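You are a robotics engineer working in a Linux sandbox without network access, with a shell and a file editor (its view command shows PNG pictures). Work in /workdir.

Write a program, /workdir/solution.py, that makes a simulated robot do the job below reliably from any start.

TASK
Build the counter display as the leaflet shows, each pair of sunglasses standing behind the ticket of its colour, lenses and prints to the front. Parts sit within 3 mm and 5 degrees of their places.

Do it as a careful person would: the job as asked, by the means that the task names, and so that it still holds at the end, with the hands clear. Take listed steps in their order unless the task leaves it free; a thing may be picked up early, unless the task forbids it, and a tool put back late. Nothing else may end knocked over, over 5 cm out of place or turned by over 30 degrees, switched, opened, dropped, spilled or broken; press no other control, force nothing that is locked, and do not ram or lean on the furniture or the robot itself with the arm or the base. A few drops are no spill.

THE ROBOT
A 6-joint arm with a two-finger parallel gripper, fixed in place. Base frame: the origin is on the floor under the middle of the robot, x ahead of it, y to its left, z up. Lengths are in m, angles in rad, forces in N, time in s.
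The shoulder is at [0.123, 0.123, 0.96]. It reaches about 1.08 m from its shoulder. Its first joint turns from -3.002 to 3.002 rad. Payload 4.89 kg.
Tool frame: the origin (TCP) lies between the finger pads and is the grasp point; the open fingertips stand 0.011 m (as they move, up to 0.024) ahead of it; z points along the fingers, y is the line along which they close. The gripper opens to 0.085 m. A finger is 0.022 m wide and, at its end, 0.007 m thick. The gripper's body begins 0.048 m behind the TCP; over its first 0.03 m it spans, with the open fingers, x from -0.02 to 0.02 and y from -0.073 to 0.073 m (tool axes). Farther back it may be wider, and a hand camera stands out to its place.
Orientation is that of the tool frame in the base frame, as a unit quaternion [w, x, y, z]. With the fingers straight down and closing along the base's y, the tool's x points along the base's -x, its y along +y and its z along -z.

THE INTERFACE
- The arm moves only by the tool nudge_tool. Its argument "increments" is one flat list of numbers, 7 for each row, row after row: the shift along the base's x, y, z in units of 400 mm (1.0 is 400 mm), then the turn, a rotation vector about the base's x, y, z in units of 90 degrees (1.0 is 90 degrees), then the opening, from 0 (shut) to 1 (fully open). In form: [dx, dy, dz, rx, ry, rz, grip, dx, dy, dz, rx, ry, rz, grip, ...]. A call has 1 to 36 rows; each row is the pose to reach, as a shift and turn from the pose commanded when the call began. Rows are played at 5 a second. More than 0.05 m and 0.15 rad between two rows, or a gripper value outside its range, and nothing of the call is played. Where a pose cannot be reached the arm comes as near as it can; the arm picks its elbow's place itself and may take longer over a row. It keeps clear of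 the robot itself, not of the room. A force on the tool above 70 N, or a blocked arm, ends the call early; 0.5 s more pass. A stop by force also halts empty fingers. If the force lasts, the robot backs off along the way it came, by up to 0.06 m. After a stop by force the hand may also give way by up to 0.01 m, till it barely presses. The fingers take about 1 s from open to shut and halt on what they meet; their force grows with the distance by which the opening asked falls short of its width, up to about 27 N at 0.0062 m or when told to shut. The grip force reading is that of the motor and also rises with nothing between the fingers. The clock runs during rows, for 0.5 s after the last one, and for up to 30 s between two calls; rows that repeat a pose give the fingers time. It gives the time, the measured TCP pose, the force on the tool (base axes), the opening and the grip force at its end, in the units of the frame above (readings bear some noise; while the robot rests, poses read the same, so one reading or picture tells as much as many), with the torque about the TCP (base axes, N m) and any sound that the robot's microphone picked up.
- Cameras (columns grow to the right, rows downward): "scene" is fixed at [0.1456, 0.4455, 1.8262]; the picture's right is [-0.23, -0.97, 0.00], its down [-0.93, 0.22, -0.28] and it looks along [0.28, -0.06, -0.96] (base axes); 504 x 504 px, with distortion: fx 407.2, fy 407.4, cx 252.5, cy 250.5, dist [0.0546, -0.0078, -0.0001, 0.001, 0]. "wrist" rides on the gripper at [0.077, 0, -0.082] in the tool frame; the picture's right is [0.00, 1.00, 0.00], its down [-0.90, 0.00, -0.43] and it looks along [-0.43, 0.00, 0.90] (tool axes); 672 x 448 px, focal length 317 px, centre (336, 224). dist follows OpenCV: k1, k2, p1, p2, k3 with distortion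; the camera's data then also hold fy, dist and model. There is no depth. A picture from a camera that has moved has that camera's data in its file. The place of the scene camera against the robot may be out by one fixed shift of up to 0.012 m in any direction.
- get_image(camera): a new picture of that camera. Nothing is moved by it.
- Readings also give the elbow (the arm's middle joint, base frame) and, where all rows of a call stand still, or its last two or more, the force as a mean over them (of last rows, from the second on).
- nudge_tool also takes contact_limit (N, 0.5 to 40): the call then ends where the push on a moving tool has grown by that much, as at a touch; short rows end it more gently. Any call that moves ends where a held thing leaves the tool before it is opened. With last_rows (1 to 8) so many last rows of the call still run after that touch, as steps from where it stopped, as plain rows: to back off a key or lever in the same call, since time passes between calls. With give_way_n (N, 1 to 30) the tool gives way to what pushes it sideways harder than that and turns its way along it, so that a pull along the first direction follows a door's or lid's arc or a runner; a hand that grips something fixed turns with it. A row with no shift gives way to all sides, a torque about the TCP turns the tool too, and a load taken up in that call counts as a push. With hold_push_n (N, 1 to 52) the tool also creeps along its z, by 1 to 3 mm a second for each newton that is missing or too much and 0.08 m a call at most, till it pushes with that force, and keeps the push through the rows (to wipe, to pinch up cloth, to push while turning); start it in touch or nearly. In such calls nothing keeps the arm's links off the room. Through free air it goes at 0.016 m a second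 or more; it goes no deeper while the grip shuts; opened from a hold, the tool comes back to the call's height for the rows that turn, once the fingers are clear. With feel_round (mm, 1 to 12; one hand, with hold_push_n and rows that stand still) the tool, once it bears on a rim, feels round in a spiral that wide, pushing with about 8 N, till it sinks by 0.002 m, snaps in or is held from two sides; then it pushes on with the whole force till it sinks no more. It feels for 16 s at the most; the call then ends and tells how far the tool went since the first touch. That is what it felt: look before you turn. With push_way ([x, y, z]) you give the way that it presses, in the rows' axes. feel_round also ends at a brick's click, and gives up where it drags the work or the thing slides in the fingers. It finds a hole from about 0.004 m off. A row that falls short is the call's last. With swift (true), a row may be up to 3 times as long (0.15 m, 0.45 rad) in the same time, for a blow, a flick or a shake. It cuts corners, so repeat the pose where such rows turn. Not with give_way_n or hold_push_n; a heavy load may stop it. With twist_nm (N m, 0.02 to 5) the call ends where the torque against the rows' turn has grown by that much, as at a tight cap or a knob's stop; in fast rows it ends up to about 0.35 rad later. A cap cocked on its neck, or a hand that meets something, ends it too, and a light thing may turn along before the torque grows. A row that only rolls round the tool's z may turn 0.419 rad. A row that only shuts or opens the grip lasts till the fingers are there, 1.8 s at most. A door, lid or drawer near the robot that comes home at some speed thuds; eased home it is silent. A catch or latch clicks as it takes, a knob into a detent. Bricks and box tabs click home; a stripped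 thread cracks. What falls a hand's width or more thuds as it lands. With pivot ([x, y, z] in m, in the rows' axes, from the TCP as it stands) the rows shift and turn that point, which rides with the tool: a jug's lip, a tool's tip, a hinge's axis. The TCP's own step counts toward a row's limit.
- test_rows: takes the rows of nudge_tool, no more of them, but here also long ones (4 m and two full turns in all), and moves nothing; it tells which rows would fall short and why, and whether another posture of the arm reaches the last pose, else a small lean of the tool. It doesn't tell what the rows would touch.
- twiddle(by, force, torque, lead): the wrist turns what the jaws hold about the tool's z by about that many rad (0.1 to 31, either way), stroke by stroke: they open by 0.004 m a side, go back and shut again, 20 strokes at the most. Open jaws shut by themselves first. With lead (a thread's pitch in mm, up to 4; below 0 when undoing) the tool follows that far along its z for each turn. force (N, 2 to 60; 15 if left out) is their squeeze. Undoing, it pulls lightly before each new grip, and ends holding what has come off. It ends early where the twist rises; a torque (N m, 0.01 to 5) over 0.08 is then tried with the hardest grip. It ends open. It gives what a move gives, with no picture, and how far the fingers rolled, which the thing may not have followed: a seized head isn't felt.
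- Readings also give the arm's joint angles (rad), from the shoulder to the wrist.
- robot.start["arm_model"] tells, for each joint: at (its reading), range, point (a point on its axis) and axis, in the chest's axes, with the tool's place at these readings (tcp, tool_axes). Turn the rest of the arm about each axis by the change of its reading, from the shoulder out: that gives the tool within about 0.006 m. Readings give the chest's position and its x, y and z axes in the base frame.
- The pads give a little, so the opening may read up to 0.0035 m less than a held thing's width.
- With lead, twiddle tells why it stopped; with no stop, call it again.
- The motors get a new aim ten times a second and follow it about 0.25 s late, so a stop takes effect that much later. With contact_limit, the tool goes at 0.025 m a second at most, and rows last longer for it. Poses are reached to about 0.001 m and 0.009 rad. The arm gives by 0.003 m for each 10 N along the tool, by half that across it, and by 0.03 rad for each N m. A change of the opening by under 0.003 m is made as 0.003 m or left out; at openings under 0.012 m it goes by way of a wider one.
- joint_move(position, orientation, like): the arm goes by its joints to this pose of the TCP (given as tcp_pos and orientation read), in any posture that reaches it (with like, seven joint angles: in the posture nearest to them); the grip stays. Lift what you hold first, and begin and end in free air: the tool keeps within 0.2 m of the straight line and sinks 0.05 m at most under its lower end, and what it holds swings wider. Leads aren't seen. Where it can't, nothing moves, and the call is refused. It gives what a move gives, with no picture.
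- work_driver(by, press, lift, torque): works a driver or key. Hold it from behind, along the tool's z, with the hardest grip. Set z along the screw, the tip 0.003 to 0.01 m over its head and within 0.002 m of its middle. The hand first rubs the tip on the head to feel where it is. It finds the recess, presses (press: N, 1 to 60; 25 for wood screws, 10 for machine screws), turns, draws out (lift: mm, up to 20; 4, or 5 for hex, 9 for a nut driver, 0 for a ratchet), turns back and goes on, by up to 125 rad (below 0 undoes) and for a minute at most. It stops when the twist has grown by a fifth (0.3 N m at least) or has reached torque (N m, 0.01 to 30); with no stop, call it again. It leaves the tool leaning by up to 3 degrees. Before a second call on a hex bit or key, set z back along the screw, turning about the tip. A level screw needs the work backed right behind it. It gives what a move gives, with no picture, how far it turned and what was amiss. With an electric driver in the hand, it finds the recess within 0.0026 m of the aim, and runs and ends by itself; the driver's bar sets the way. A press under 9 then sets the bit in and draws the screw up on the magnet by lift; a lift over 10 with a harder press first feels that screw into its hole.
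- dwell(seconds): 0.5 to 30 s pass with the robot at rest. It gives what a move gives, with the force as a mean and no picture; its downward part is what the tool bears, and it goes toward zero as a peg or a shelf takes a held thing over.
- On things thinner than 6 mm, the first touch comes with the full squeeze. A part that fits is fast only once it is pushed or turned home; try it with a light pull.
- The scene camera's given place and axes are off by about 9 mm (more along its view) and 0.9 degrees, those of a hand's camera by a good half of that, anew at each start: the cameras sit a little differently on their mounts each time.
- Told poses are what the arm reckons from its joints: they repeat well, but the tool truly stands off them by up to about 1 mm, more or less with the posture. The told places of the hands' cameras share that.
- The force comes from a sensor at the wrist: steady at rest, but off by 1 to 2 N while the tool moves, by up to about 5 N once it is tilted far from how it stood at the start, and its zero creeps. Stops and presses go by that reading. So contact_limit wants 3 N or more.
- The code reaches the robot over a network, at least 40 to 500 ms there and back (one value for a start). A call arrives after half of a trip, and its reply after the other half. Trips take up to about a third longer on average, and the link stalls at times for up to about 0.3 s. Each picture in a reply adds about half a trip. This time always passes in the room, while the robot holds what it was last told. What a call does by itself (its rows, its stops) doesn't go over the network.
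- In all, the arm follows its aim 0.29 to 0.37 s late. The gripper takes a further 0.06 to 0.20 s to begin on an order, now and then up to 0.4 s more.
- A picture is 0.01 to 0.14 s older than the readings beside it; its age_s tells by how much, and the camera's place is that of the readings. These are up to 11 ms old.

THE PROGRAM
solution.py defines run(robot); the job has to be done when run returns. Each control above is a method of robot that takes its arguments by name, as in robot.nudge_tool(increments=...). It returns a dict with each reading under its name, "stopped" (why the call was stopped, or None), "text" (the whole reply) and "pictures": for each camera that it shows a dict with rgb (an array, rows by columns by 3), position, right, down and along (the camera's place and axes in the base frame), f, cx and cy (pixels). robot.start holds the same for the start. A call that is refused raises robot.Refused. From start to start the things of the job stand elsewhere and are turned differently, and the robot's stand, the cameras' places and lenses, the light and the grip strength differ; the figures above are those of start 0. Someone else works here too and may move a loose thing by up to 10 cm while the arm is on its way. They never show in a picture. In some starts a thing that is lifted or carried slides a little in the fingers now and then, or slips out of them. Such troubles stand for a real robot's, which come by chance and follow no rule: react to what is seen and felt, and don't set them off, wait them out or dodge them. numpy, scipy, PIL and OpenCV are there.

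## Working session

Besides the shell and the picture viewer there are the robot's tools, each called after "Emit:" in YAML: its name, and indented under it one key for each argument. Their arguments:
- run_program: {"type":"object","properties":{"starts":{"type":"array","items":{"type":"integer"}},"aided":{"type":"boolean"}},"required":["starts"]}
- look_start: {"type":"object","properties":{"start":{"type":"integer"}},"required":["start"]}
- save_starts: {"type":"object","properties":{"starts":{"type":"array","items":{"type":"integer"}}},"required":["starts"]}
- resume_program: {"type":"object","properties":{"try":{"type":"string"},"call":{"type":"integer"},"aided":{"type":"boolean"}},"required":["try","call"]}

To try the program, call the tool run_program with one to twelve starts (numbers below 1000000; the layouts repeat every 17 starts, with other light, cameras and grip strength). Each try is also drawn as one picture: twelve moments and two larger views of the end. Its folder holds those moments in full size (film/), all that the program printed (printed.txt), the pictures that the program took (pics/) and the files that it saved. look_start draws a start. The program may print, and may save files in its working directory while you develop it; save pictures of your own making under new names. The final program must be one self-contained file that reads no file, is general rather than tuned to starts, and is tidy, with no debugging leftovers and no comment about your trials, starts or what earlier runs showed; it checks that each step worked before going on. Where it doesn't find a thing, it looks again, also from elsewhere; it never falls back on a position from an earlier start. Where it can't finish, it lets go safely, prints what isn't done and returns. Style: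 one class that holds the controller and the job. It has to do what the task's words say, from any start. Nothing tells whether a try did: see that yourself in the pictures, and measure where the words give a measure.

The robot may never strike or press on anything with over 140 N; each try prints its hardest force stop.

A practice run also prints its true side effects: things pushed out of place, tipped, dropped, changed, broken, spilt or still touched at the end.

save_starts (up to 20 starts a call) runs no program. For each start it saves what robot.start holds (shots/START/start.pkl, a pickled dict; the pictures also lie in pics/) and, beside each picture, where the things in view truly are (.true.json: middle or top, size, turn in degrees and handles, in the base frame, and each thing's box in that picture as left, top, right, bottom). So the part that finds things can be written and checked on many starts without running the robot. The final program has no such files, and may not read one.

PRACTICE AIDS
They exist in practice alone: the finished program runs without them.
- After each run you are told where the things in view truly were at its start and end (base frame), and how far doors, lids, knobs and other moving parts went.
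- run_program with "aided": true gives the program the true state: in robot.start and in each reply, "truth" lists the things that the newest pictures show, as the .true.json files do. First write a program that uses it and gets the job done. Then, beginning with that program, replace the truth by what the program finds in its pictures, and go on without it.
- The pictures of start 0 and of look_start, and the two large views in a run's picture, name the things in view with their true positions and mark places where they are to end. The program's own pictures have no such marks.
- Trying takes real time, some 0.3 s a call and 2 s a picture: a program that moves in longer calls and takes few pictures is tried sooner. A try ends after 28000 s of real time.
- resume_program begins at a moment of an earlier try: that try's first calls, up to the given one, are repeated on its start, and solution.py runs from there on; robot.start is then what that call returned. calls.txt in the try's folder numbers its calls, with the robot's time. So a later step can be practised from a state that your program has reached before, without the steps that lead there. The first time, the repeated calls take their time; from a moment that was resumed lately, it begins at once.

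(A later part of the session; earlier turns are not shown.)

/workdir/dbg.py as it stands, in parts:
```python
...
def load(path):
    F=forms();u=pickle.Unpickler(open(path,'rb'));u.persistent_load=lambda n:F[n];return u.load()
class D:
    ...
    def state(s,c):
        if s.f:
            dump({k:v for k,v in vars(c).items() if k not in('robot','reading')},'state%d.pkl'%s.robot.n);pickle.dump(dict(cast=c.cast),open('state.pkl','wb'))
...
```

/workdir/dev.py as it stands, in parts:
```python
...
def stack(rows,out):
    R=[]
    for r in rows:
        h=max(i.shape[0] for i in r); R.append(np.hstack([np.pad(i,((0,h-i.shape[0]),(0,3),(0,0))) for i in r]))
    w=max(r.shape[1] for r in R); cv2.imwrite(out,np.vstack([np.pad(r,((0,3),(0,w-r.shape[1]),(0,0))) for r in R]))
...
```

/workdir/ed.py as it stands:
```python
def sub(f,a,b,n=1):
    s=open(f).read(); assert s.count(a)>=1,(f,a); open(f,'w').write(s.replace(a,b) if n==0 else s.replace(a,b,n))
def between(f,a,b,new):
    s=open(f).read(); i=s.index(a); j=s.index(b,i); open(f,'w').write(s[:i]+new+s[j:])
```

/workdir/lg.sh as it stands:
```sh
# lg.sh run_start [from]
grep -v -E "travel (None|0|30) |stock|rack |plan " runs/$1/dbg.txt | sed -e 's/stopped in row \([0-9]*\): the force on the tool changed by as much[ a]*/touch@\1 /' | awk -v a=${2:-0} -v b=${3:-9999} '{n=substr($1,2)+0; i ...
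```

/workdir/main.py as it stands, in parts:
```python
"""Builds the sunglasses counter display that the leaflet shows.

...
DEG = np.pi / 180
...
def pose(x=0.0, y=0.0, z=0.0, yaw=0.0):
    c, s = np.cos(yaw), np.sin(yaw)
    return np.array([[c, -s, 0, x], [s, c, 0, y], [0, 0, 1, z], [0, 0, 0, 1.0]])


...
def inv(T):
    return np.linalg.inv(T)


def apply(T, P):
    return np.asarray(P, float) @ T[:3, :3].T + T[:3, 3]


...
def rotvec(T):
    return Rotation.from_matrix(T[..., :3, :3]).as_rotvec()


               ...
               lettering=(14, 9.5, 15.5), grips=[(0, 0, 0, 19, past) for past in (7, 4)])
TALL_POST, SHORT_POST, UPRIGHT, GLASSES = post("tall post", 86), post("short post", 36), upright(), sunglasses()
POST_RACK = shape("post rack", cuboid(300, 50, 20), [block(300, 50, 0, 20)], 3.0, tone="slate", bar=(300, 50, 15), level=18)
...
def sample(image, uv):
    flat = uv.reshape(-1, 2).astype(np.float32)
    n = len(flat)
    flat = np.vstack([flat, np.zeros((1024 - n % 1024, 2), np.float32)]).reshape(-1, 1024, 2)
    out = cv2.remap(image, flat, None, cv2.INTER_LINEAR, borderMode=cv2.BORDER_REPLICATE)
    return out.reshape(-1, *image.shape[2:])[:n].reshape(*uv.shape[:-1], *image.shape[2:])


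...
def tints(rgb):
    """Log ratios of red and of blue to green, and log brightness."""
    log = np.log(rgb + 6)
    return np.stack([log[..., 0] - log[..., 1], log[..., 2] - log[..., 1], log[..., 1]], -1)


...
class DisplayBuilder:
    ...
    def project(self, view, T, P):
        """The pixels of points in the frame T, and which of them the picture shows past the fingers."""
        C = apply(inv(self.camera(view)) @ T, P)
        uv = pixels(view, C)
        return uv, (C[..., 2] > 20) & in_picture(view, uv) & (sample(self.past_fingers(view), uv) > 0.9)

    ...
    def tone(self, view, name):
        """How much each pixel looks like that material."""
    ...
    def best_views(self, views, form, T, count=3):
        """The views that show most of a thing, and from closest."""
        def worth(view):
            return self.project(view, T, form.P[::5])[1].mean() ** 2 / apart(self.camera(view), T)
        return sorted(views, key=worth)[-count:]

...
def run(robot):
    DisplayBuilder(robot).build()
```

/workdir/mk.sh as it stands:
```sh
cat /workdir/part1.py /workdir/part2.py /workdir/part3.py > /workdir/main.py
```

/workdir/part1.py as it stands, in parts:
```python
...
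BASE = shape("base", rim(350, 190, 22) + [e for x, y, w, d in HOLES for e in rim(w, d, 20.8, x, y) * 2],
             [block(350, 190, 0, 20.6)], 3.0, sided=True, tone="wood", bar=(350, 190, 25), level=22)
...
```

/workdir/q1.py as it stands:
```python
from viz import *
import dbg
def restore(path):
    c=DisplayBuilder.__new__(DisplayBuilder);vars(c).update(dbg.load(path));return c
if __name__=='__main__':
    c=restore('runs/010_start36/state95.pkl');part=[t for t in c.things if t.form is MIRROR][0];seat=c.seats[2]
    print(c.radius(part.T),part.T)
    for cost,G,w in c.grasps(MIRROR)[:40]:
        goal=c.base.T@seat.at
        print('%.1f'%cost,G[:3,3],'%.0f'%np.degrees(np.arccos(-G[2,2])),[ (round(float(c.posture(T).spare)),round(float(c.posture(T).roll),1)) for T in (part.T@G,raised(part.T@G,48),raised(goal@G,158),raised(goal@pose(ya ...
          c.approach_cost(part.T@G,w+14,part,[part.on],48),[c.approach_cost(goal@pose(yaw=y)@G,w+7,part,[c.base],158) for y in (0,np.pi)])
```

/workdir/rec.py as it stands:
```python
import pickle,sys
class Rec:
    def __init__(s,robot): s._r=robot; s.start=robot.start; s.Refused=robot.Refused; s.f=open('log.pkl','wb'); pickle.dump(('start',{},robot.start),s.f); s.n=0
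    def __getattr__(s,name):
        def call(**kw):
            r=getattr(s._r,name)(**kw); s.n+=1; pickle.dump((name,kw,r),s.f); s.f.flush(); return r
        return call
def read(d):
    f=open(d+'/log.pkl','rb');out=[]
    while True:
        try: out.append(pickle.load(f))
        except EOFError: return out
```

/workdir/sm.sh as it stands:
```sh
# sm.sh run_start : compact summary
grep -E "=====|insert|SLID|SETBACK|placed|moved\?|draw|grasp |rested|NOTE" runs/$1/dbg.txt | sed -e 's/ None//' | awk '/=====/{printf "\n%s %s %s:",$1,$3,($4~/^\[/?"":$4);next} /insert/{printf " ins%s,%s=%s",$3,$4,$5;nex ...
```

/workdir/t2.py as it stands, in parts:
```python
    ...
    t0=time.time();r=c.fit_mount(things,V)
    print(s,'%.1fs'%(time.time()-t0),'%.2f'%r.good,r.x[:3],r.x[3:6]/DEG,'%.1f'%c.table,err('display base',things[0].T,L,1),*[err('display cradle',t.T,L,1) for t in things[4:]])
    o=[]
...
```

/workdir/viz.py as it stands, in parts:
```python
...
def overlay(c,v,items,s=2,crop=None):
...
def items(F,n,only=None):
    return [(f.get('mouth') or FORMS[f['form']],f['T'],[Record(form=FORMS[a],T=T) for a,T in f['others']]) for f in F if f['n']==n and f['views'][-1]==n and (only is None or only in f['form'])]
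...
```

```bash
cd /workdir && cat > sm.py <<'EOF'
# sm.py run... : only the unusual
import sys,re,glob,numpy as np,rec
from main import pose,apply,inv,DEG
def nums(s): return [float(x) for x in re.findall(r'-?\d+\.?\d*',s)]
SEAT={'ticket':[(x,y-25.5,z+27) for x in(-85,85) for y,z in((-56,42),(16,92))],'cradle':[(x,y-6,z+11) for x in(-85,85) for y,z in((-56,42),(16,92))],'sunglasses':[(x,y,z+39.7) for x in(-85,85) for y,z in((-56,42),(16,92))],
 'upright':[(-75,74,89),(75,74,89)],'mirror':[(0,74,91)],'header':[(0,74,178)],'tall post':[(-85,16,54),(85,16,54)],'short post':[(-85,-56,29),(85,-56,29)]}
def score(d):
    L=rec.read(d);seen={};B=None
    for a,k,r in L[-14:]:
        tr=r.get('truth') or [];tr=tr['things'] if isinstance(tr,dict) else tr
        for t in tr:
            if 'display base' in t['name']: B=pose(t['centre'][0]*1000,t['centre'][1]*1000,740,t['yaw']*DEG);by=t['yaw']
        for t in tr:
            kind=[k for k in SEAT if k in t['name']]
            if kind and B is not None:
                p=apply(inv(B),np.array(t['centre'])*1000);e=p-np.array(SEAT[kind[0]]);i=np.argmin(np.linalg.norm(e,axis=1))
                sym={'upright':180,'mirror':180,'tall post':90,'short post':90}.get(kind[0],360)
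                seen[(t['name'],i)]=(e[i],(t['yaw']-by+sym/2)%sym-sym/2,t.get('tilt',0))
    if seen: print('  truth n=%d'%len(seen),'; '.join('%s %s yaw%.0f tilt%s'%(k[0],np.round(e,0),y,t) for k,(e,y,t) in seen.items() if np.linalg.norm(e)>2.6 or abs(y)>3 or t>2))
for d in [d for a in sys.argv[1:] for d in sorted(glob.glob('runs/'+a+'*'))]:
    print('==',d[5:],open(d+'/printed.txt').read().strip()[:200].replace('\n',' | '));cur='';ins=[];out=[]
    def flush():
        global ins,out
        if len(ins)>1 or out: print(' ',cur,'ins',' '.join(ins[:9]),'|',' | '.join(out)[:330])
        ins=[];out=[]
    for l in open(d+'/dbg.txt'):
        l=l.strip();w=l.split()
        if '=====' in l: flush();cur=w[0]+' '+' '.join(x for x in w[2:4] if x!='None' and x[0]!='[')
        elif w[1]=='insert': ins.append('%.0f'%nums(l.split(')')[1])[0])
        elif 'SLID' in l: v=nums(l.split('(')[-1]);out.append('%s slid%s x%.1f z%.1f r%.0f g%.2f'%(w[0],'J' if ' J ' in l else '',v[2],v[4],v[5],v[1]))
        elif w[1]=='placed':
            v=nums(l.split('placed')[1])
            if v[0]<0.65 or np.linalg.norm(v[2:5])>2.3 or max(np.abs(v[5:]))>2: out.append(l)
        elif w[1] in('SETBACK','moved?','draw','NOTE') and 'costs' not in l: out.append(l[:90])
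        elif w[1]=='travel' and nums(l.split(None,4)[4])[0]<-2: out.append(l)
    flush();score(d)
EOF
python3 sm.py 017_start39 017_start42 016_start40; grep lettering runs/01[67]*/dbg.txt | awk '{printf "%s ", $(NF-1)}'; echo; grep lettering runs/017_start39/dbg.txt
```

```text
== 017_start39 
  #89 mirror ins 8 | #112 placed mirror 0.58 294 [-1.46 -2.21 -0.00] [-0.53 -0.08 -0.05]
  #112 header ins 2 | #137 placed header 0.97 204 [3.33 1.49 0.93] [0.06 -0.09 -0.34]
  #137 tall post ins 14 1 | 
  #312 cradle ins -0 | #324 slid x-0.5 z0.2 r3 g0.83
  #333 ticket blue ins 5 1 | 
  truth n=15 blue sunglasses [-1.  2.  0.] yaw-1 tilt0; display cradle [-1.  2.  0.] yaw0 tilt0; pink ticket [0. 2. 0.] yaw-180 tilt0
== 017_start42 
  #169 short post ins 12 -0 | 
  #203 short post ins 13 -0 | 
  #322 ticket blue ins 2 | #333 slid x-0.3 z5.2 r0 g1.00 | #345 placed ticket 0.56 149 [-1.95 0.82 0.05] [0.05 -0.01 0.43]
  truth n=15 blue ticket [-2.  1.  3.] yaw1 tilt12
== 016_start40 
  #76 mirror ins 0 | #97 placed mirror 0.81 278 [-2.51 -1.22 -0.19] [0.17 -0.30 0.03]
  truth n=15 
0.02 0.16 0.10 0.06 0.08 0.17 0.15 0.11 0.05 0.09 0.15 0.01 0.01 0.10 0.10 0.01 0.16 0.06 0.10 0.07 0.05 0.16 0.09 0.10 0.01 0.08 0.16 0.07 0.13 0.08 0.09 
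#116 lettering header None 0.16 False
#337 lettering ticket blue 0.09 True
#373 lettering ticket yellow 0.10 True
#398 lettering ticket pink 0.01 True
#422 lettering ticket green 0.08 True
```

```bash
cd /workdir && grep -H lettering runs/01[67]*/dbg.txt | awk '$(NF-1)<0.07' | cut -c6-; python3 viz.py 39 1 2 398 422 538 540 2>&1 | tail -1; grep -c . runs/017_start39/calls.txt; tail -4 runs/017_start39/calls.txt | cut -c1-60
```

```text
016_start40/dbg.txt:#101 lettering header None 0.02 True
016_start40/dbg.txt:#347 lettering ticket pink 0.06 False
016_start41/dbg.txt:#396 lettering ticket pink 0.05 True
017_start35/dbg.txt:#143 lettering header None 0.01 True
017_start36/dbg.txt:#127 lettering header None 0.01 False
017_start37/dbg.txt:#131 lettering header None 0.01 True
017_start38/dbg.txt:#363 lettering ticket blue 0.06 True
017_start38/dbg.txt:#444 lettering ticket green 0.05 True
017_start39/dbg.txt:#398 lettering ticket pink 0.01 True
540
537 1216.6 s nudge_tool
538 1217.0 s get_image
539 1221.4 s nudge_tool
540 1221.7 s get_image
```

View /workdir/v/a.png

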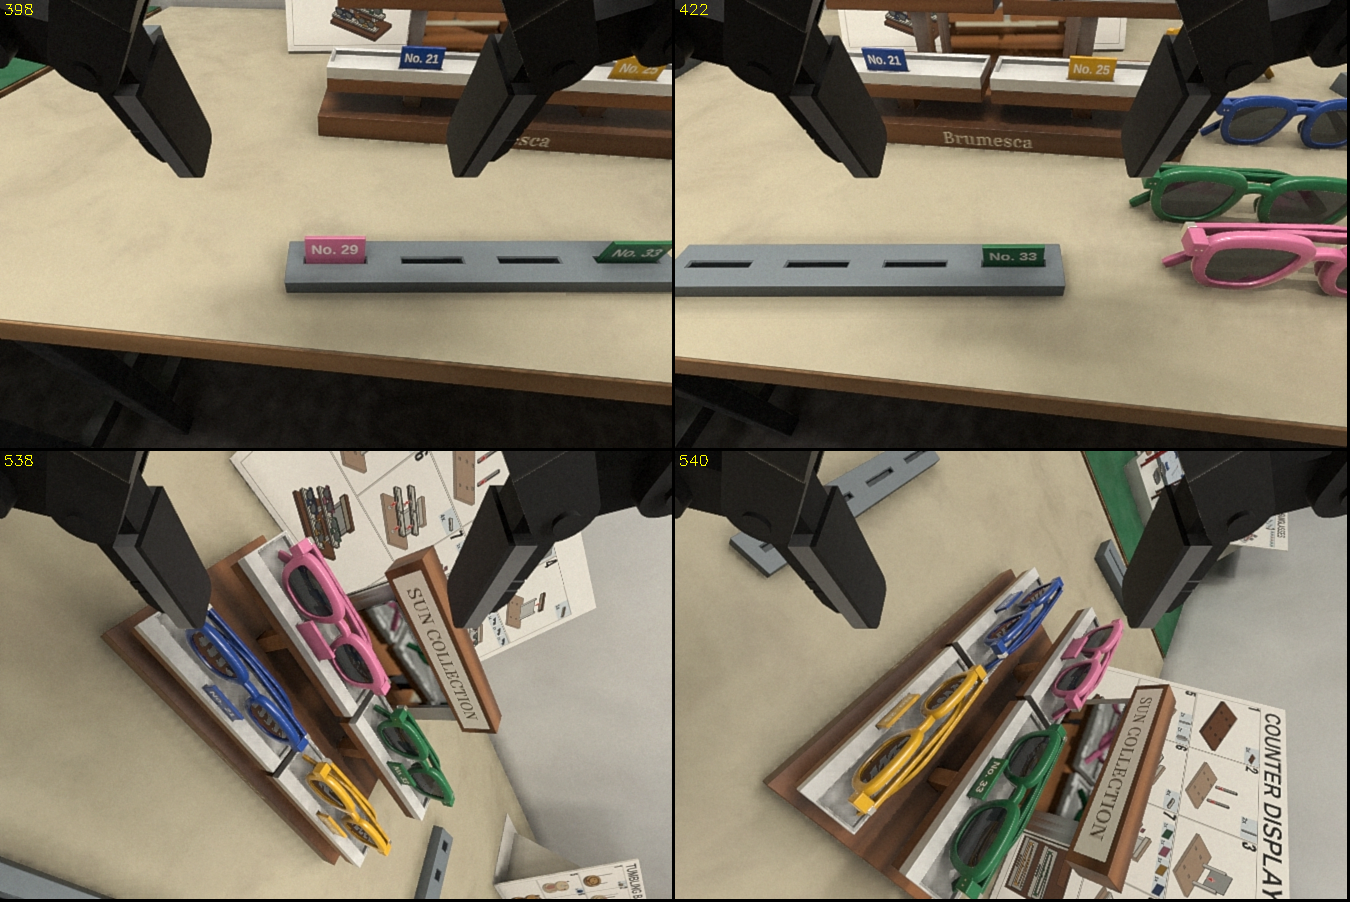

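```bash
cd /workdir && python3 - <<'EOF'
from q1 import *
c0,V,F,L=load('runs/017_start39',{396,398})
c=restore('runs/017_start39/state394.pkl');tk=[t for t in c.things if t.form is TICKET and t.colour=='pink'][0]
print([ (f['form'],round(f['good'],2),f['count']) for f in F if f['n']==396])
T=[f['T'] for f in F if f['n']==396 and f['form']=='ticket'][-1];print((inv(tk.T)@T)[:3,3],np.degrees(rotvec(inv(tk.T)@T)));tk.T=T
X,Z=np.meshgrid(np.arange(-22,22,.1),np.arange(28,0,-.1));uv,ok=c.project(V[398],T,np.stack([X,0*X-1.5,Z],-1))
im=sample(V[398].smooth,uv)[...,::-1].clip(0,255).astype(np.uint8).copy();cv2.rectangle(im,(80,125),(360,185),(0,255,0))
stack([[im],[overlay(c,V[398],[(TICKET,T,[])],5,15)]],'v/a.png')
for r,s in (('017_start34',None),('017_start45',None)):
    c,V,F,L=load('runs/'+r)
    print(r,c.cast,[(f['n'],round(f['good'],2),f['count'],f['T'][:2,3].round()) for f in F if f['form']=='sunglasses'])
EOF
```

```text
[('ticket rack', np.float64(0.99), 178), ('ticket', np.float64(0.79), 90)]
[ 0.94  0.95 -0.02] [ 5.81  0.08 -0.39]Traceback (most recent call last):
  File "<stdin>", line 11, in <module>
AttributeError: 'DisplayBuilder' object has no attribute 'cast'
```

View /workdir/v/a.png

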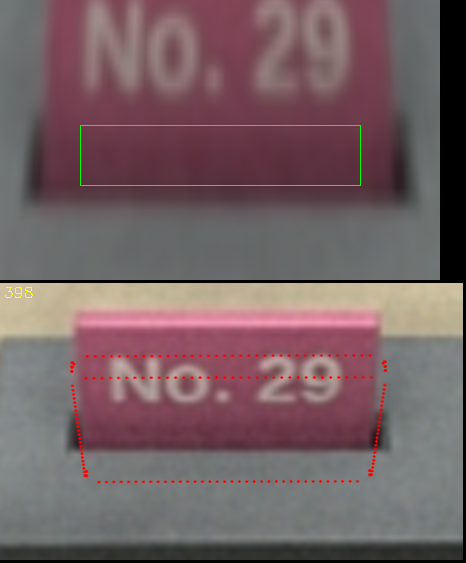

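```bash
cd /workdir && python3 - <<'EOF'
import rec,glob
for d in sorted(glob.glob('runs/01[67]_*')):
    L=rec.read(d);T={}
    for a,k,r in L[:60]:
        tr=r.get('truth') or [];tr=tr['things'] if isinstance(tr,dict) else tr
        for t in tr:
            if 'ticket' in t['name'] and 'rack' not in t['name']: T[t['name']]=(t.get('tilt'),t['size'][1])
    print(d[5:],list(T.values()))
from viz import *
ims=[]
for r,p in (('017_start34',(676,305,764)),('017_start45',(660,350,764))):
    c,V,F,L=load('runs/'+r)
    print(r,[(f['n'],round(f['good'],2),f['count'],f['T'][:2,3].round()) for f in F if f['form']=='sunglasses'][:9])
    v=c.best_views([v for v in V.values() if v.tool is not None and v.n>16],GLASSES,pose(p[0],p[1],740))[-1];uv=c.project(v,np.eye(4),[p])[0][0].astype(int)
    tt=tints(v.smooth);cast=np.median(tt[::4,::4].reshape(-1,3),0);print(cast)
    crop=np.s_[max(uv[1]-70,0):uv[1]+70,max(uv[0]-100,0):uv[0]+100];g=(tt-cast)[crop].reshape(-1,3);g=g[np.argsort(g[:,0])[:300]];print(np.percentile(g,[10,50,90],axis=0))
    c.cast=cast
    ims.append([cv2.resize(x,None,fx=2.5,fy=2.5) for x in (v.rgb[crop][...,::-1].astype(np.uint8),cv2.cvtColor((c.tone(v,'green')[crop]*255).astype(np.uint8),cv2.COLOR_GRAY2BGR))])
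stack(ims,'v/a.png')
EOF
```

```text
016_start40 [(0, 0.003), (0, 0.003), (0, 0.003), (0, 0.003)]
016_start41 [(0, 0.003), (0, 0.003), (0, 0.003), (0, 0.003)]
016_start42 [(0, 0.003), (0, 0.003), (0, 0.003), (0, 0.003)]
017_start34 [(0, 0.003), (0, 0.003), (0, 0.003), (0, 0.003)]
017_start35 [(0, 0.003), (0, 0.003), (0, 0.003), (0, 0.003)]
017_start36 [(0, 0.003), (0, 0.003), (0, 0.003), (0, 0.003)]
017_start37 [(0, 0.003), (0, 0.003), (0, 0.003), (0, 0.003)]
017_start38 [(0, 0.003), (0, 0.003), (0, 0.003), (0, 0.003)]
017_start39 [(0, 0.003), (0, 0.003), (0, 0.003), (0, 0.003)]
017_start42 [(0, 0.003), (0, 0.003), (0, 0.003), (0, 0.003)]
017_start45 [(0, 0.003), (0, 0.003), (0, 0.003), (0, 0.003)]
017_start34 [(33, np.float64(0.65), 1874, array([593., 217.])), (33, np.float64(0.35), 1932, array([599., 219.])), (33, np.float64(0.65), 1874, array([593., 217.])), (33, np.float64(0.24), 1921, array([609., 179.])), (33, np.float64(0.74), 2044, array([724., 448.])), (33, np.float64(0.38), 1956, array([721., 441.])), (33, np.float64(0.44), 1990, array([691., 353.])), (33, np.float64(0.72), 1981, array([698., 360.])), (33, np.float64(0.04), 563, array([ 304., 1285.]))]
[ 0.06 -0.15  4.8 ]
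[[-0.75 -0.24 -0.68]
 [-0.62 -0.2  -0.39]
 [-0.57 -0.16 -0.22]]
017_start45 [(35, np.float64(0.67), 1837, array([578., 319.])), (35, np.float64(0.41), 1810, array([586., 326.])), (35, np.float64(0.33), 1727, array([601., 299.])), (35, np.float64(0.72), 1948, array([765., 469.])), (35, np.float64(0.44), 1987, array([775., 475.])), (35, np.float64(0.5), 1844, array([732., 388.])), (35, np.float64(0.77), 1869, array([737., 392.])), (35, np.float64(0.0), 525, array([ 308., 1295.])), (35, np.float64(0.01), 664, array([ 308., 1294.]))]
[ 0.03 -0.18  4.81]
[[-0.65 -0.24 -0.52]
 [-0.52 -0.18 -0.17]
 [-0.47 -0.13 -0.02]]
```

View /workdir/v/a.png

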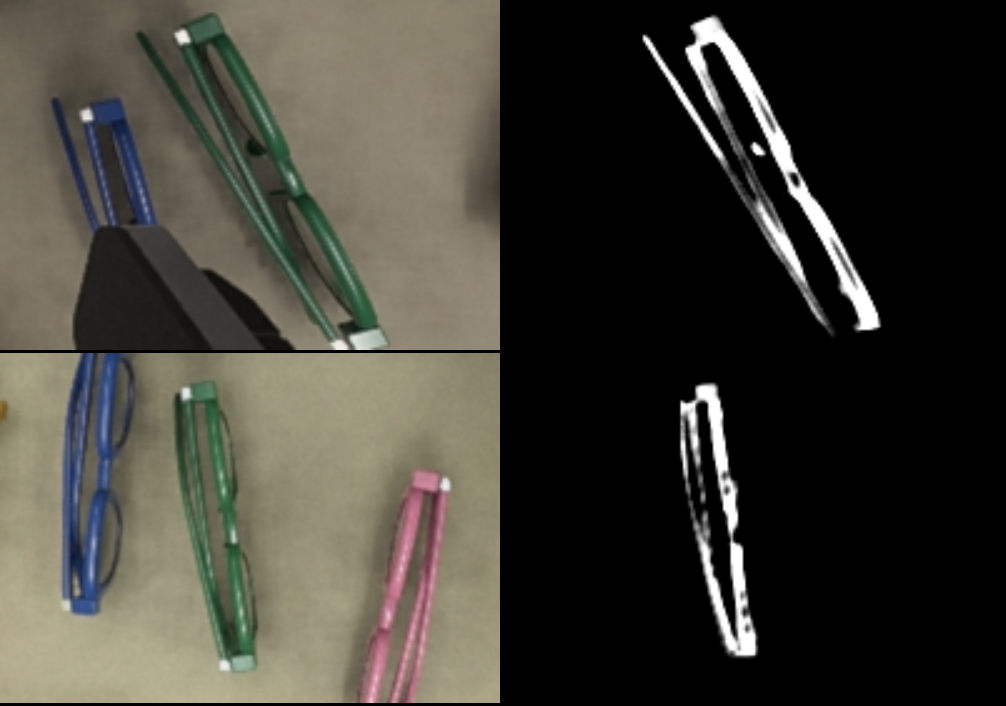

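```bash
cd /workdir && python3 - <<'EOF'
import rec,glob
for d in sorted(glob.glob('runs/01[67]_*')):
    L=rec.read(d);T={}
    for n,(a,k,r) in enumerate(L):
        tr=r.get('truth') or [];tr=tr['things'] if isinstance(tr,dict) else tr
        for t in tr:
            if 'ticket' in t['name'] and 'rack' not in t['name'] and t['centre'][2]<.76 and t.get('tilt') and t['name'] not in T: T[t['name']]=(n,t.get('tilt'))
    if T: print(d[5:],T)
from q1 import *
# colour statistics on fitted glasses
import os
for d in sorted(glob.glob('runs/01[67]_*')):
    st=sorted(glob.glob(d+'/state[0-9]*.pkl'),key=lambda s:int(s.split('state')[-1][:-4]))
    if not st: continue
    c=restore(st[0]);c0,V,F,L=load(d,set(range(18,36)));row=[]
    for col in COLOURS:
        g=[t for t in c.things if t.form is GLASSES and t.colour==col][0];v=c.best_views(list(V.values()),GLASSES,g.T)[-1]
        uv,ok=c.project(v,g.T,GLASSES.P[(GLASSES.R>0)&(GLASSES.P[:,2]>25)]);t=tints(sample(v.smooth,uv[ok]))-c.cast
        row.append(np.percentile(t[:,:2],[15,50,85],axis=0).T.ravel())
    print(d[-2:],*[' '.join('%.2f'%x for x in r)+' |' for r in row])
EOF
```

```text
016_start40 {'blue ticket': (305, 2), 'yellow ticket': (328, 3), 'pink ticket': (352, 5)}
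016_start41 {'blue ticket': (317, 1), 'yellow ticket': (339, 5), 'pink ticket': (339, 8)}
017_start36 {'blue ticket': (301, 2), 'yellow ticket': (315, 2)}
017_start38 {'blue ticket': (368, 4), 'yellow ticket': (393, 5), 'pink ticket': (415, 4), 'green ticket': (449, 3)}
017_start39 {'yellow ticket': (378, 5), 'pink ticket': (378, 12), 'green ticket': (427, 1)}
017_start42 {'blue ticket': (331, 6), 'yellow ticket': (354, 5), 'pink ticket': (376, 2), 'green ticket': (399, 7)}
40 0.30 0.38 0.46 0.29 0.33 0.38 | 0.14 0.16 0.19 -0.74 -0.41 -0.33 | -0.30 -0.18 -0.14 0.44 0.51 0.66 | -0.56 -0.37 -0.27 -0.18 -0.10 -0.03 |
41 0.32 0.36 0.46 0.31 0.34 0.39 | 0.15 0.17 0.21 -0.92 -0.50 -0.33 | -0.35 -0.24 -0.18 0.49 0.57 0.69 | -0.61 -0.42 -0.30 -0.19 -0.09 -0.03 |
42 0.29 0.36 0.45 0.29 0.33 0.38 | 0.15 0.18 0.20 -0.80 -0.50 -0.38 | -0.39 -0.25 -0.17 0.48 0.57 0.70 | -0.62 -0.37 -0.28 -0.19 -0.06 -0.01 |
35 0.33 0.38 0.46 0.30 0.33 0.37 | 0.17 0.18 0.22 -0.84 -0.64 -0.46 | -0.40 -0.29 -0.20 0.51 0.62 0.72 | -0.61 -0.43 -0.32 -0.21 -0.11 -0.05 |
36 0.35 0.39 0.47 0.32 0.34 0.38 | 0.14 0.17 0.20 -0.83 -0.48 -0.33 | -0.33 -0.20 -0.12 0.43 0.53 0.68 | -0.59 -0.38 -0.27 -0.19 -0.07 -0.01 |
37 0.29 0.33 0.43 0.27 0.30 0.36 | 0.12 0.16 0.19 -0.80 -0.44 -0.31 | -0.37 -0.24 -0.15 0.45 0.57 0.68 | -0.59 -0.35 -0.25 -0.19 -0.07 -0.02 |
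38 0.32 0.37 0.45 0.33 0.36 0.39 | 0.13 0.16 0.19 -0.81 -0.44 -0.33 | -0.37 -0.24 -0.16 0.48 0.57 0.71 | -0.65 -0.36 -0.28 -0.20 -0.06 0.00 |
39 0.34 0.38 0.45 0.31 0.34 0.38 | 0.15 0.17 0.19 -0.82 -0.56 -0.41 | -0.35 -0.22 -0.15 0.44 0.56 0.68 | -0.61 -0.41 -0.29 -0.19 -0.11 -0.04 |
42 0.29 0.36 0.44 0.29 0.33 0.38 | 0.15 0.18 0.20 -0.80 -0.52 -0.41 | -0.38 -0.25 -0.16 0.47 0.57 0.69 | -0.61 -0.37 -0.28 -0.18 -0.06 -0.00 |
```

```bash
cd /workdir && python3 - <<'EOF'
from ed import *
between('part1.py','         "pink": ((0.25, 9)','COLOURS =','''         "pink": ((0.18, 9), (0.17, 9), (-9, 9)), "yellow": ((0.04, 0.42), (-9, -0.33), (-9, 9)),
         "blue": ((-9, -0.07), (0.42, 9), (-9, 9)), "green": ((-9, -0.18), (-0.9, 0.1), (-9, 9))}
''')
EOF
sh mk.sh; sh lg.sh 017_start36 312 330 | grep -v align | cut -c1-130; sh lg.sh 017_start42 328 345 | grep -v align| cut -c1-130
cat > z2.py <<'EOF'
from viz import *
# z2.py x0 x1 y0 y1 scale run:n ... : overlay crops side by side
x0,x1,y0,y1,s=map(int,sys.argv[1:6]);ims=[]
for a in sys.argv[6:]:
    r,ns=a.split(':');ns=[int(n) for n in ns.split(',')];c,V,F,L=load('runs/'+r,set(ns))
    for n in ns:
        im=overlay(c,V[n],[i for i in items(F,n) if i[0] is not BASE],s)[s*y0:s*y1,s*x0:s*x1].copy();cv2.putText(im,str(n),(3,14),0,.5,(0,255,255));ims.append(im)
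stack([[i] for i in ims],'v/a.png') if 0 else cv2.imwrite('v/a.png',np.hstack(ims))
EOF
python3 z2.py 275 365 130 290 3 017_start36:312,321,326 017_start42:337,341,345
```

```text
#312 pregrasp 0.98 147 [-0.29 0.48 0.06] [-0.08 -0.03 0.33]
#315 gripped 2.80 3.00 [-0.20 0.00 0.60] [0.31 0.06 -0.64]
#317 held ticket  (0.27 1.00 [-0.03 0.56 -0.41] 0.07) 
#319 held ticket  (0.20 0.92 [0.03 0.53 0.40] -0.03) 
#321 held ticket  (0.19 0.93 [0.04 0.65 0.31] -0.05) 
#321 base 0.98 174 [-1.17 -0.50 -0.04] 0.03
#321 carrier cradle 0.87 647 [0.35 0.42 0.15] [-0.43 -0.08 -0.38]
#324   move touch@9 [0.32 -0.00 2.53] gap 2.80 F [-0.70 -0.60 0.90] ()
#324 insert (0 0) 4.03 [-0.70 -0.60 0.90] [0.25 0.21 4.03]
#326 held ticket J (0.16 1.00 [-0.13 0.66 0.39] -0.73) (0.28 0.87 [-1.19 0.68 -2.86] 13.2) SLID
#328 held ticket J (0.33 0.96 [0.13 0.20 -0.35] -0.07) 
#330 held ticket  (0.37 0.95 [-0.12 -0.02 0.24] -0.05) 
#328 pregrasp 0.71 146 [0.95 -0.57 0.02] [0.05 0.02 0.06]
#331 gripped 2.70 3.00 [0.90 0.70 0.20] [0.23 -0.27 0.35]
#333 held ticket  (0.17 0.80 [-0.03 0.16 -0.08] 0.00) (0.34 1.00 [-0.27 0.32 5.19] 0.02) SLID
#335 held ticket  (0.30 0.97 [-0.13 0.03 -0.17] -0.04) 
#337 held ticket  (0.26 0.91 [-0.09 0.04 -0.12] -0.04) 
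#337 base 0.83 96 [0.37 -0.65 -0.03] -0.19
#337 carrier cradle 0.91 576 [-0.32 2.28 0.06] [-0.05 -0.10 0.29]
#341 insert (0 0) 1.93 [0.80 0.30 0.60] [-0.01 -0.16 1.93]
#345 placed ticket 0.56 149 [-1.95 0.82 0.05] [0.05 -0.01 0.43]
#345 ===== ticket yellow [85.0 -81.5 57.0]Traceback (most recent call last):
  File "/workdir/z2.py", line 7, in <module>
    im=overlay(c,V[n],[i for i in items(F,n) if i[0] is not BASE],s)[s*y0:s*y1,s*x0:s*x1].copy();cv2.putText(im,str(n),(3,14),0,.5,(0,255,255));ims.append(im)
                 ~^^^
KeyError: 341
```

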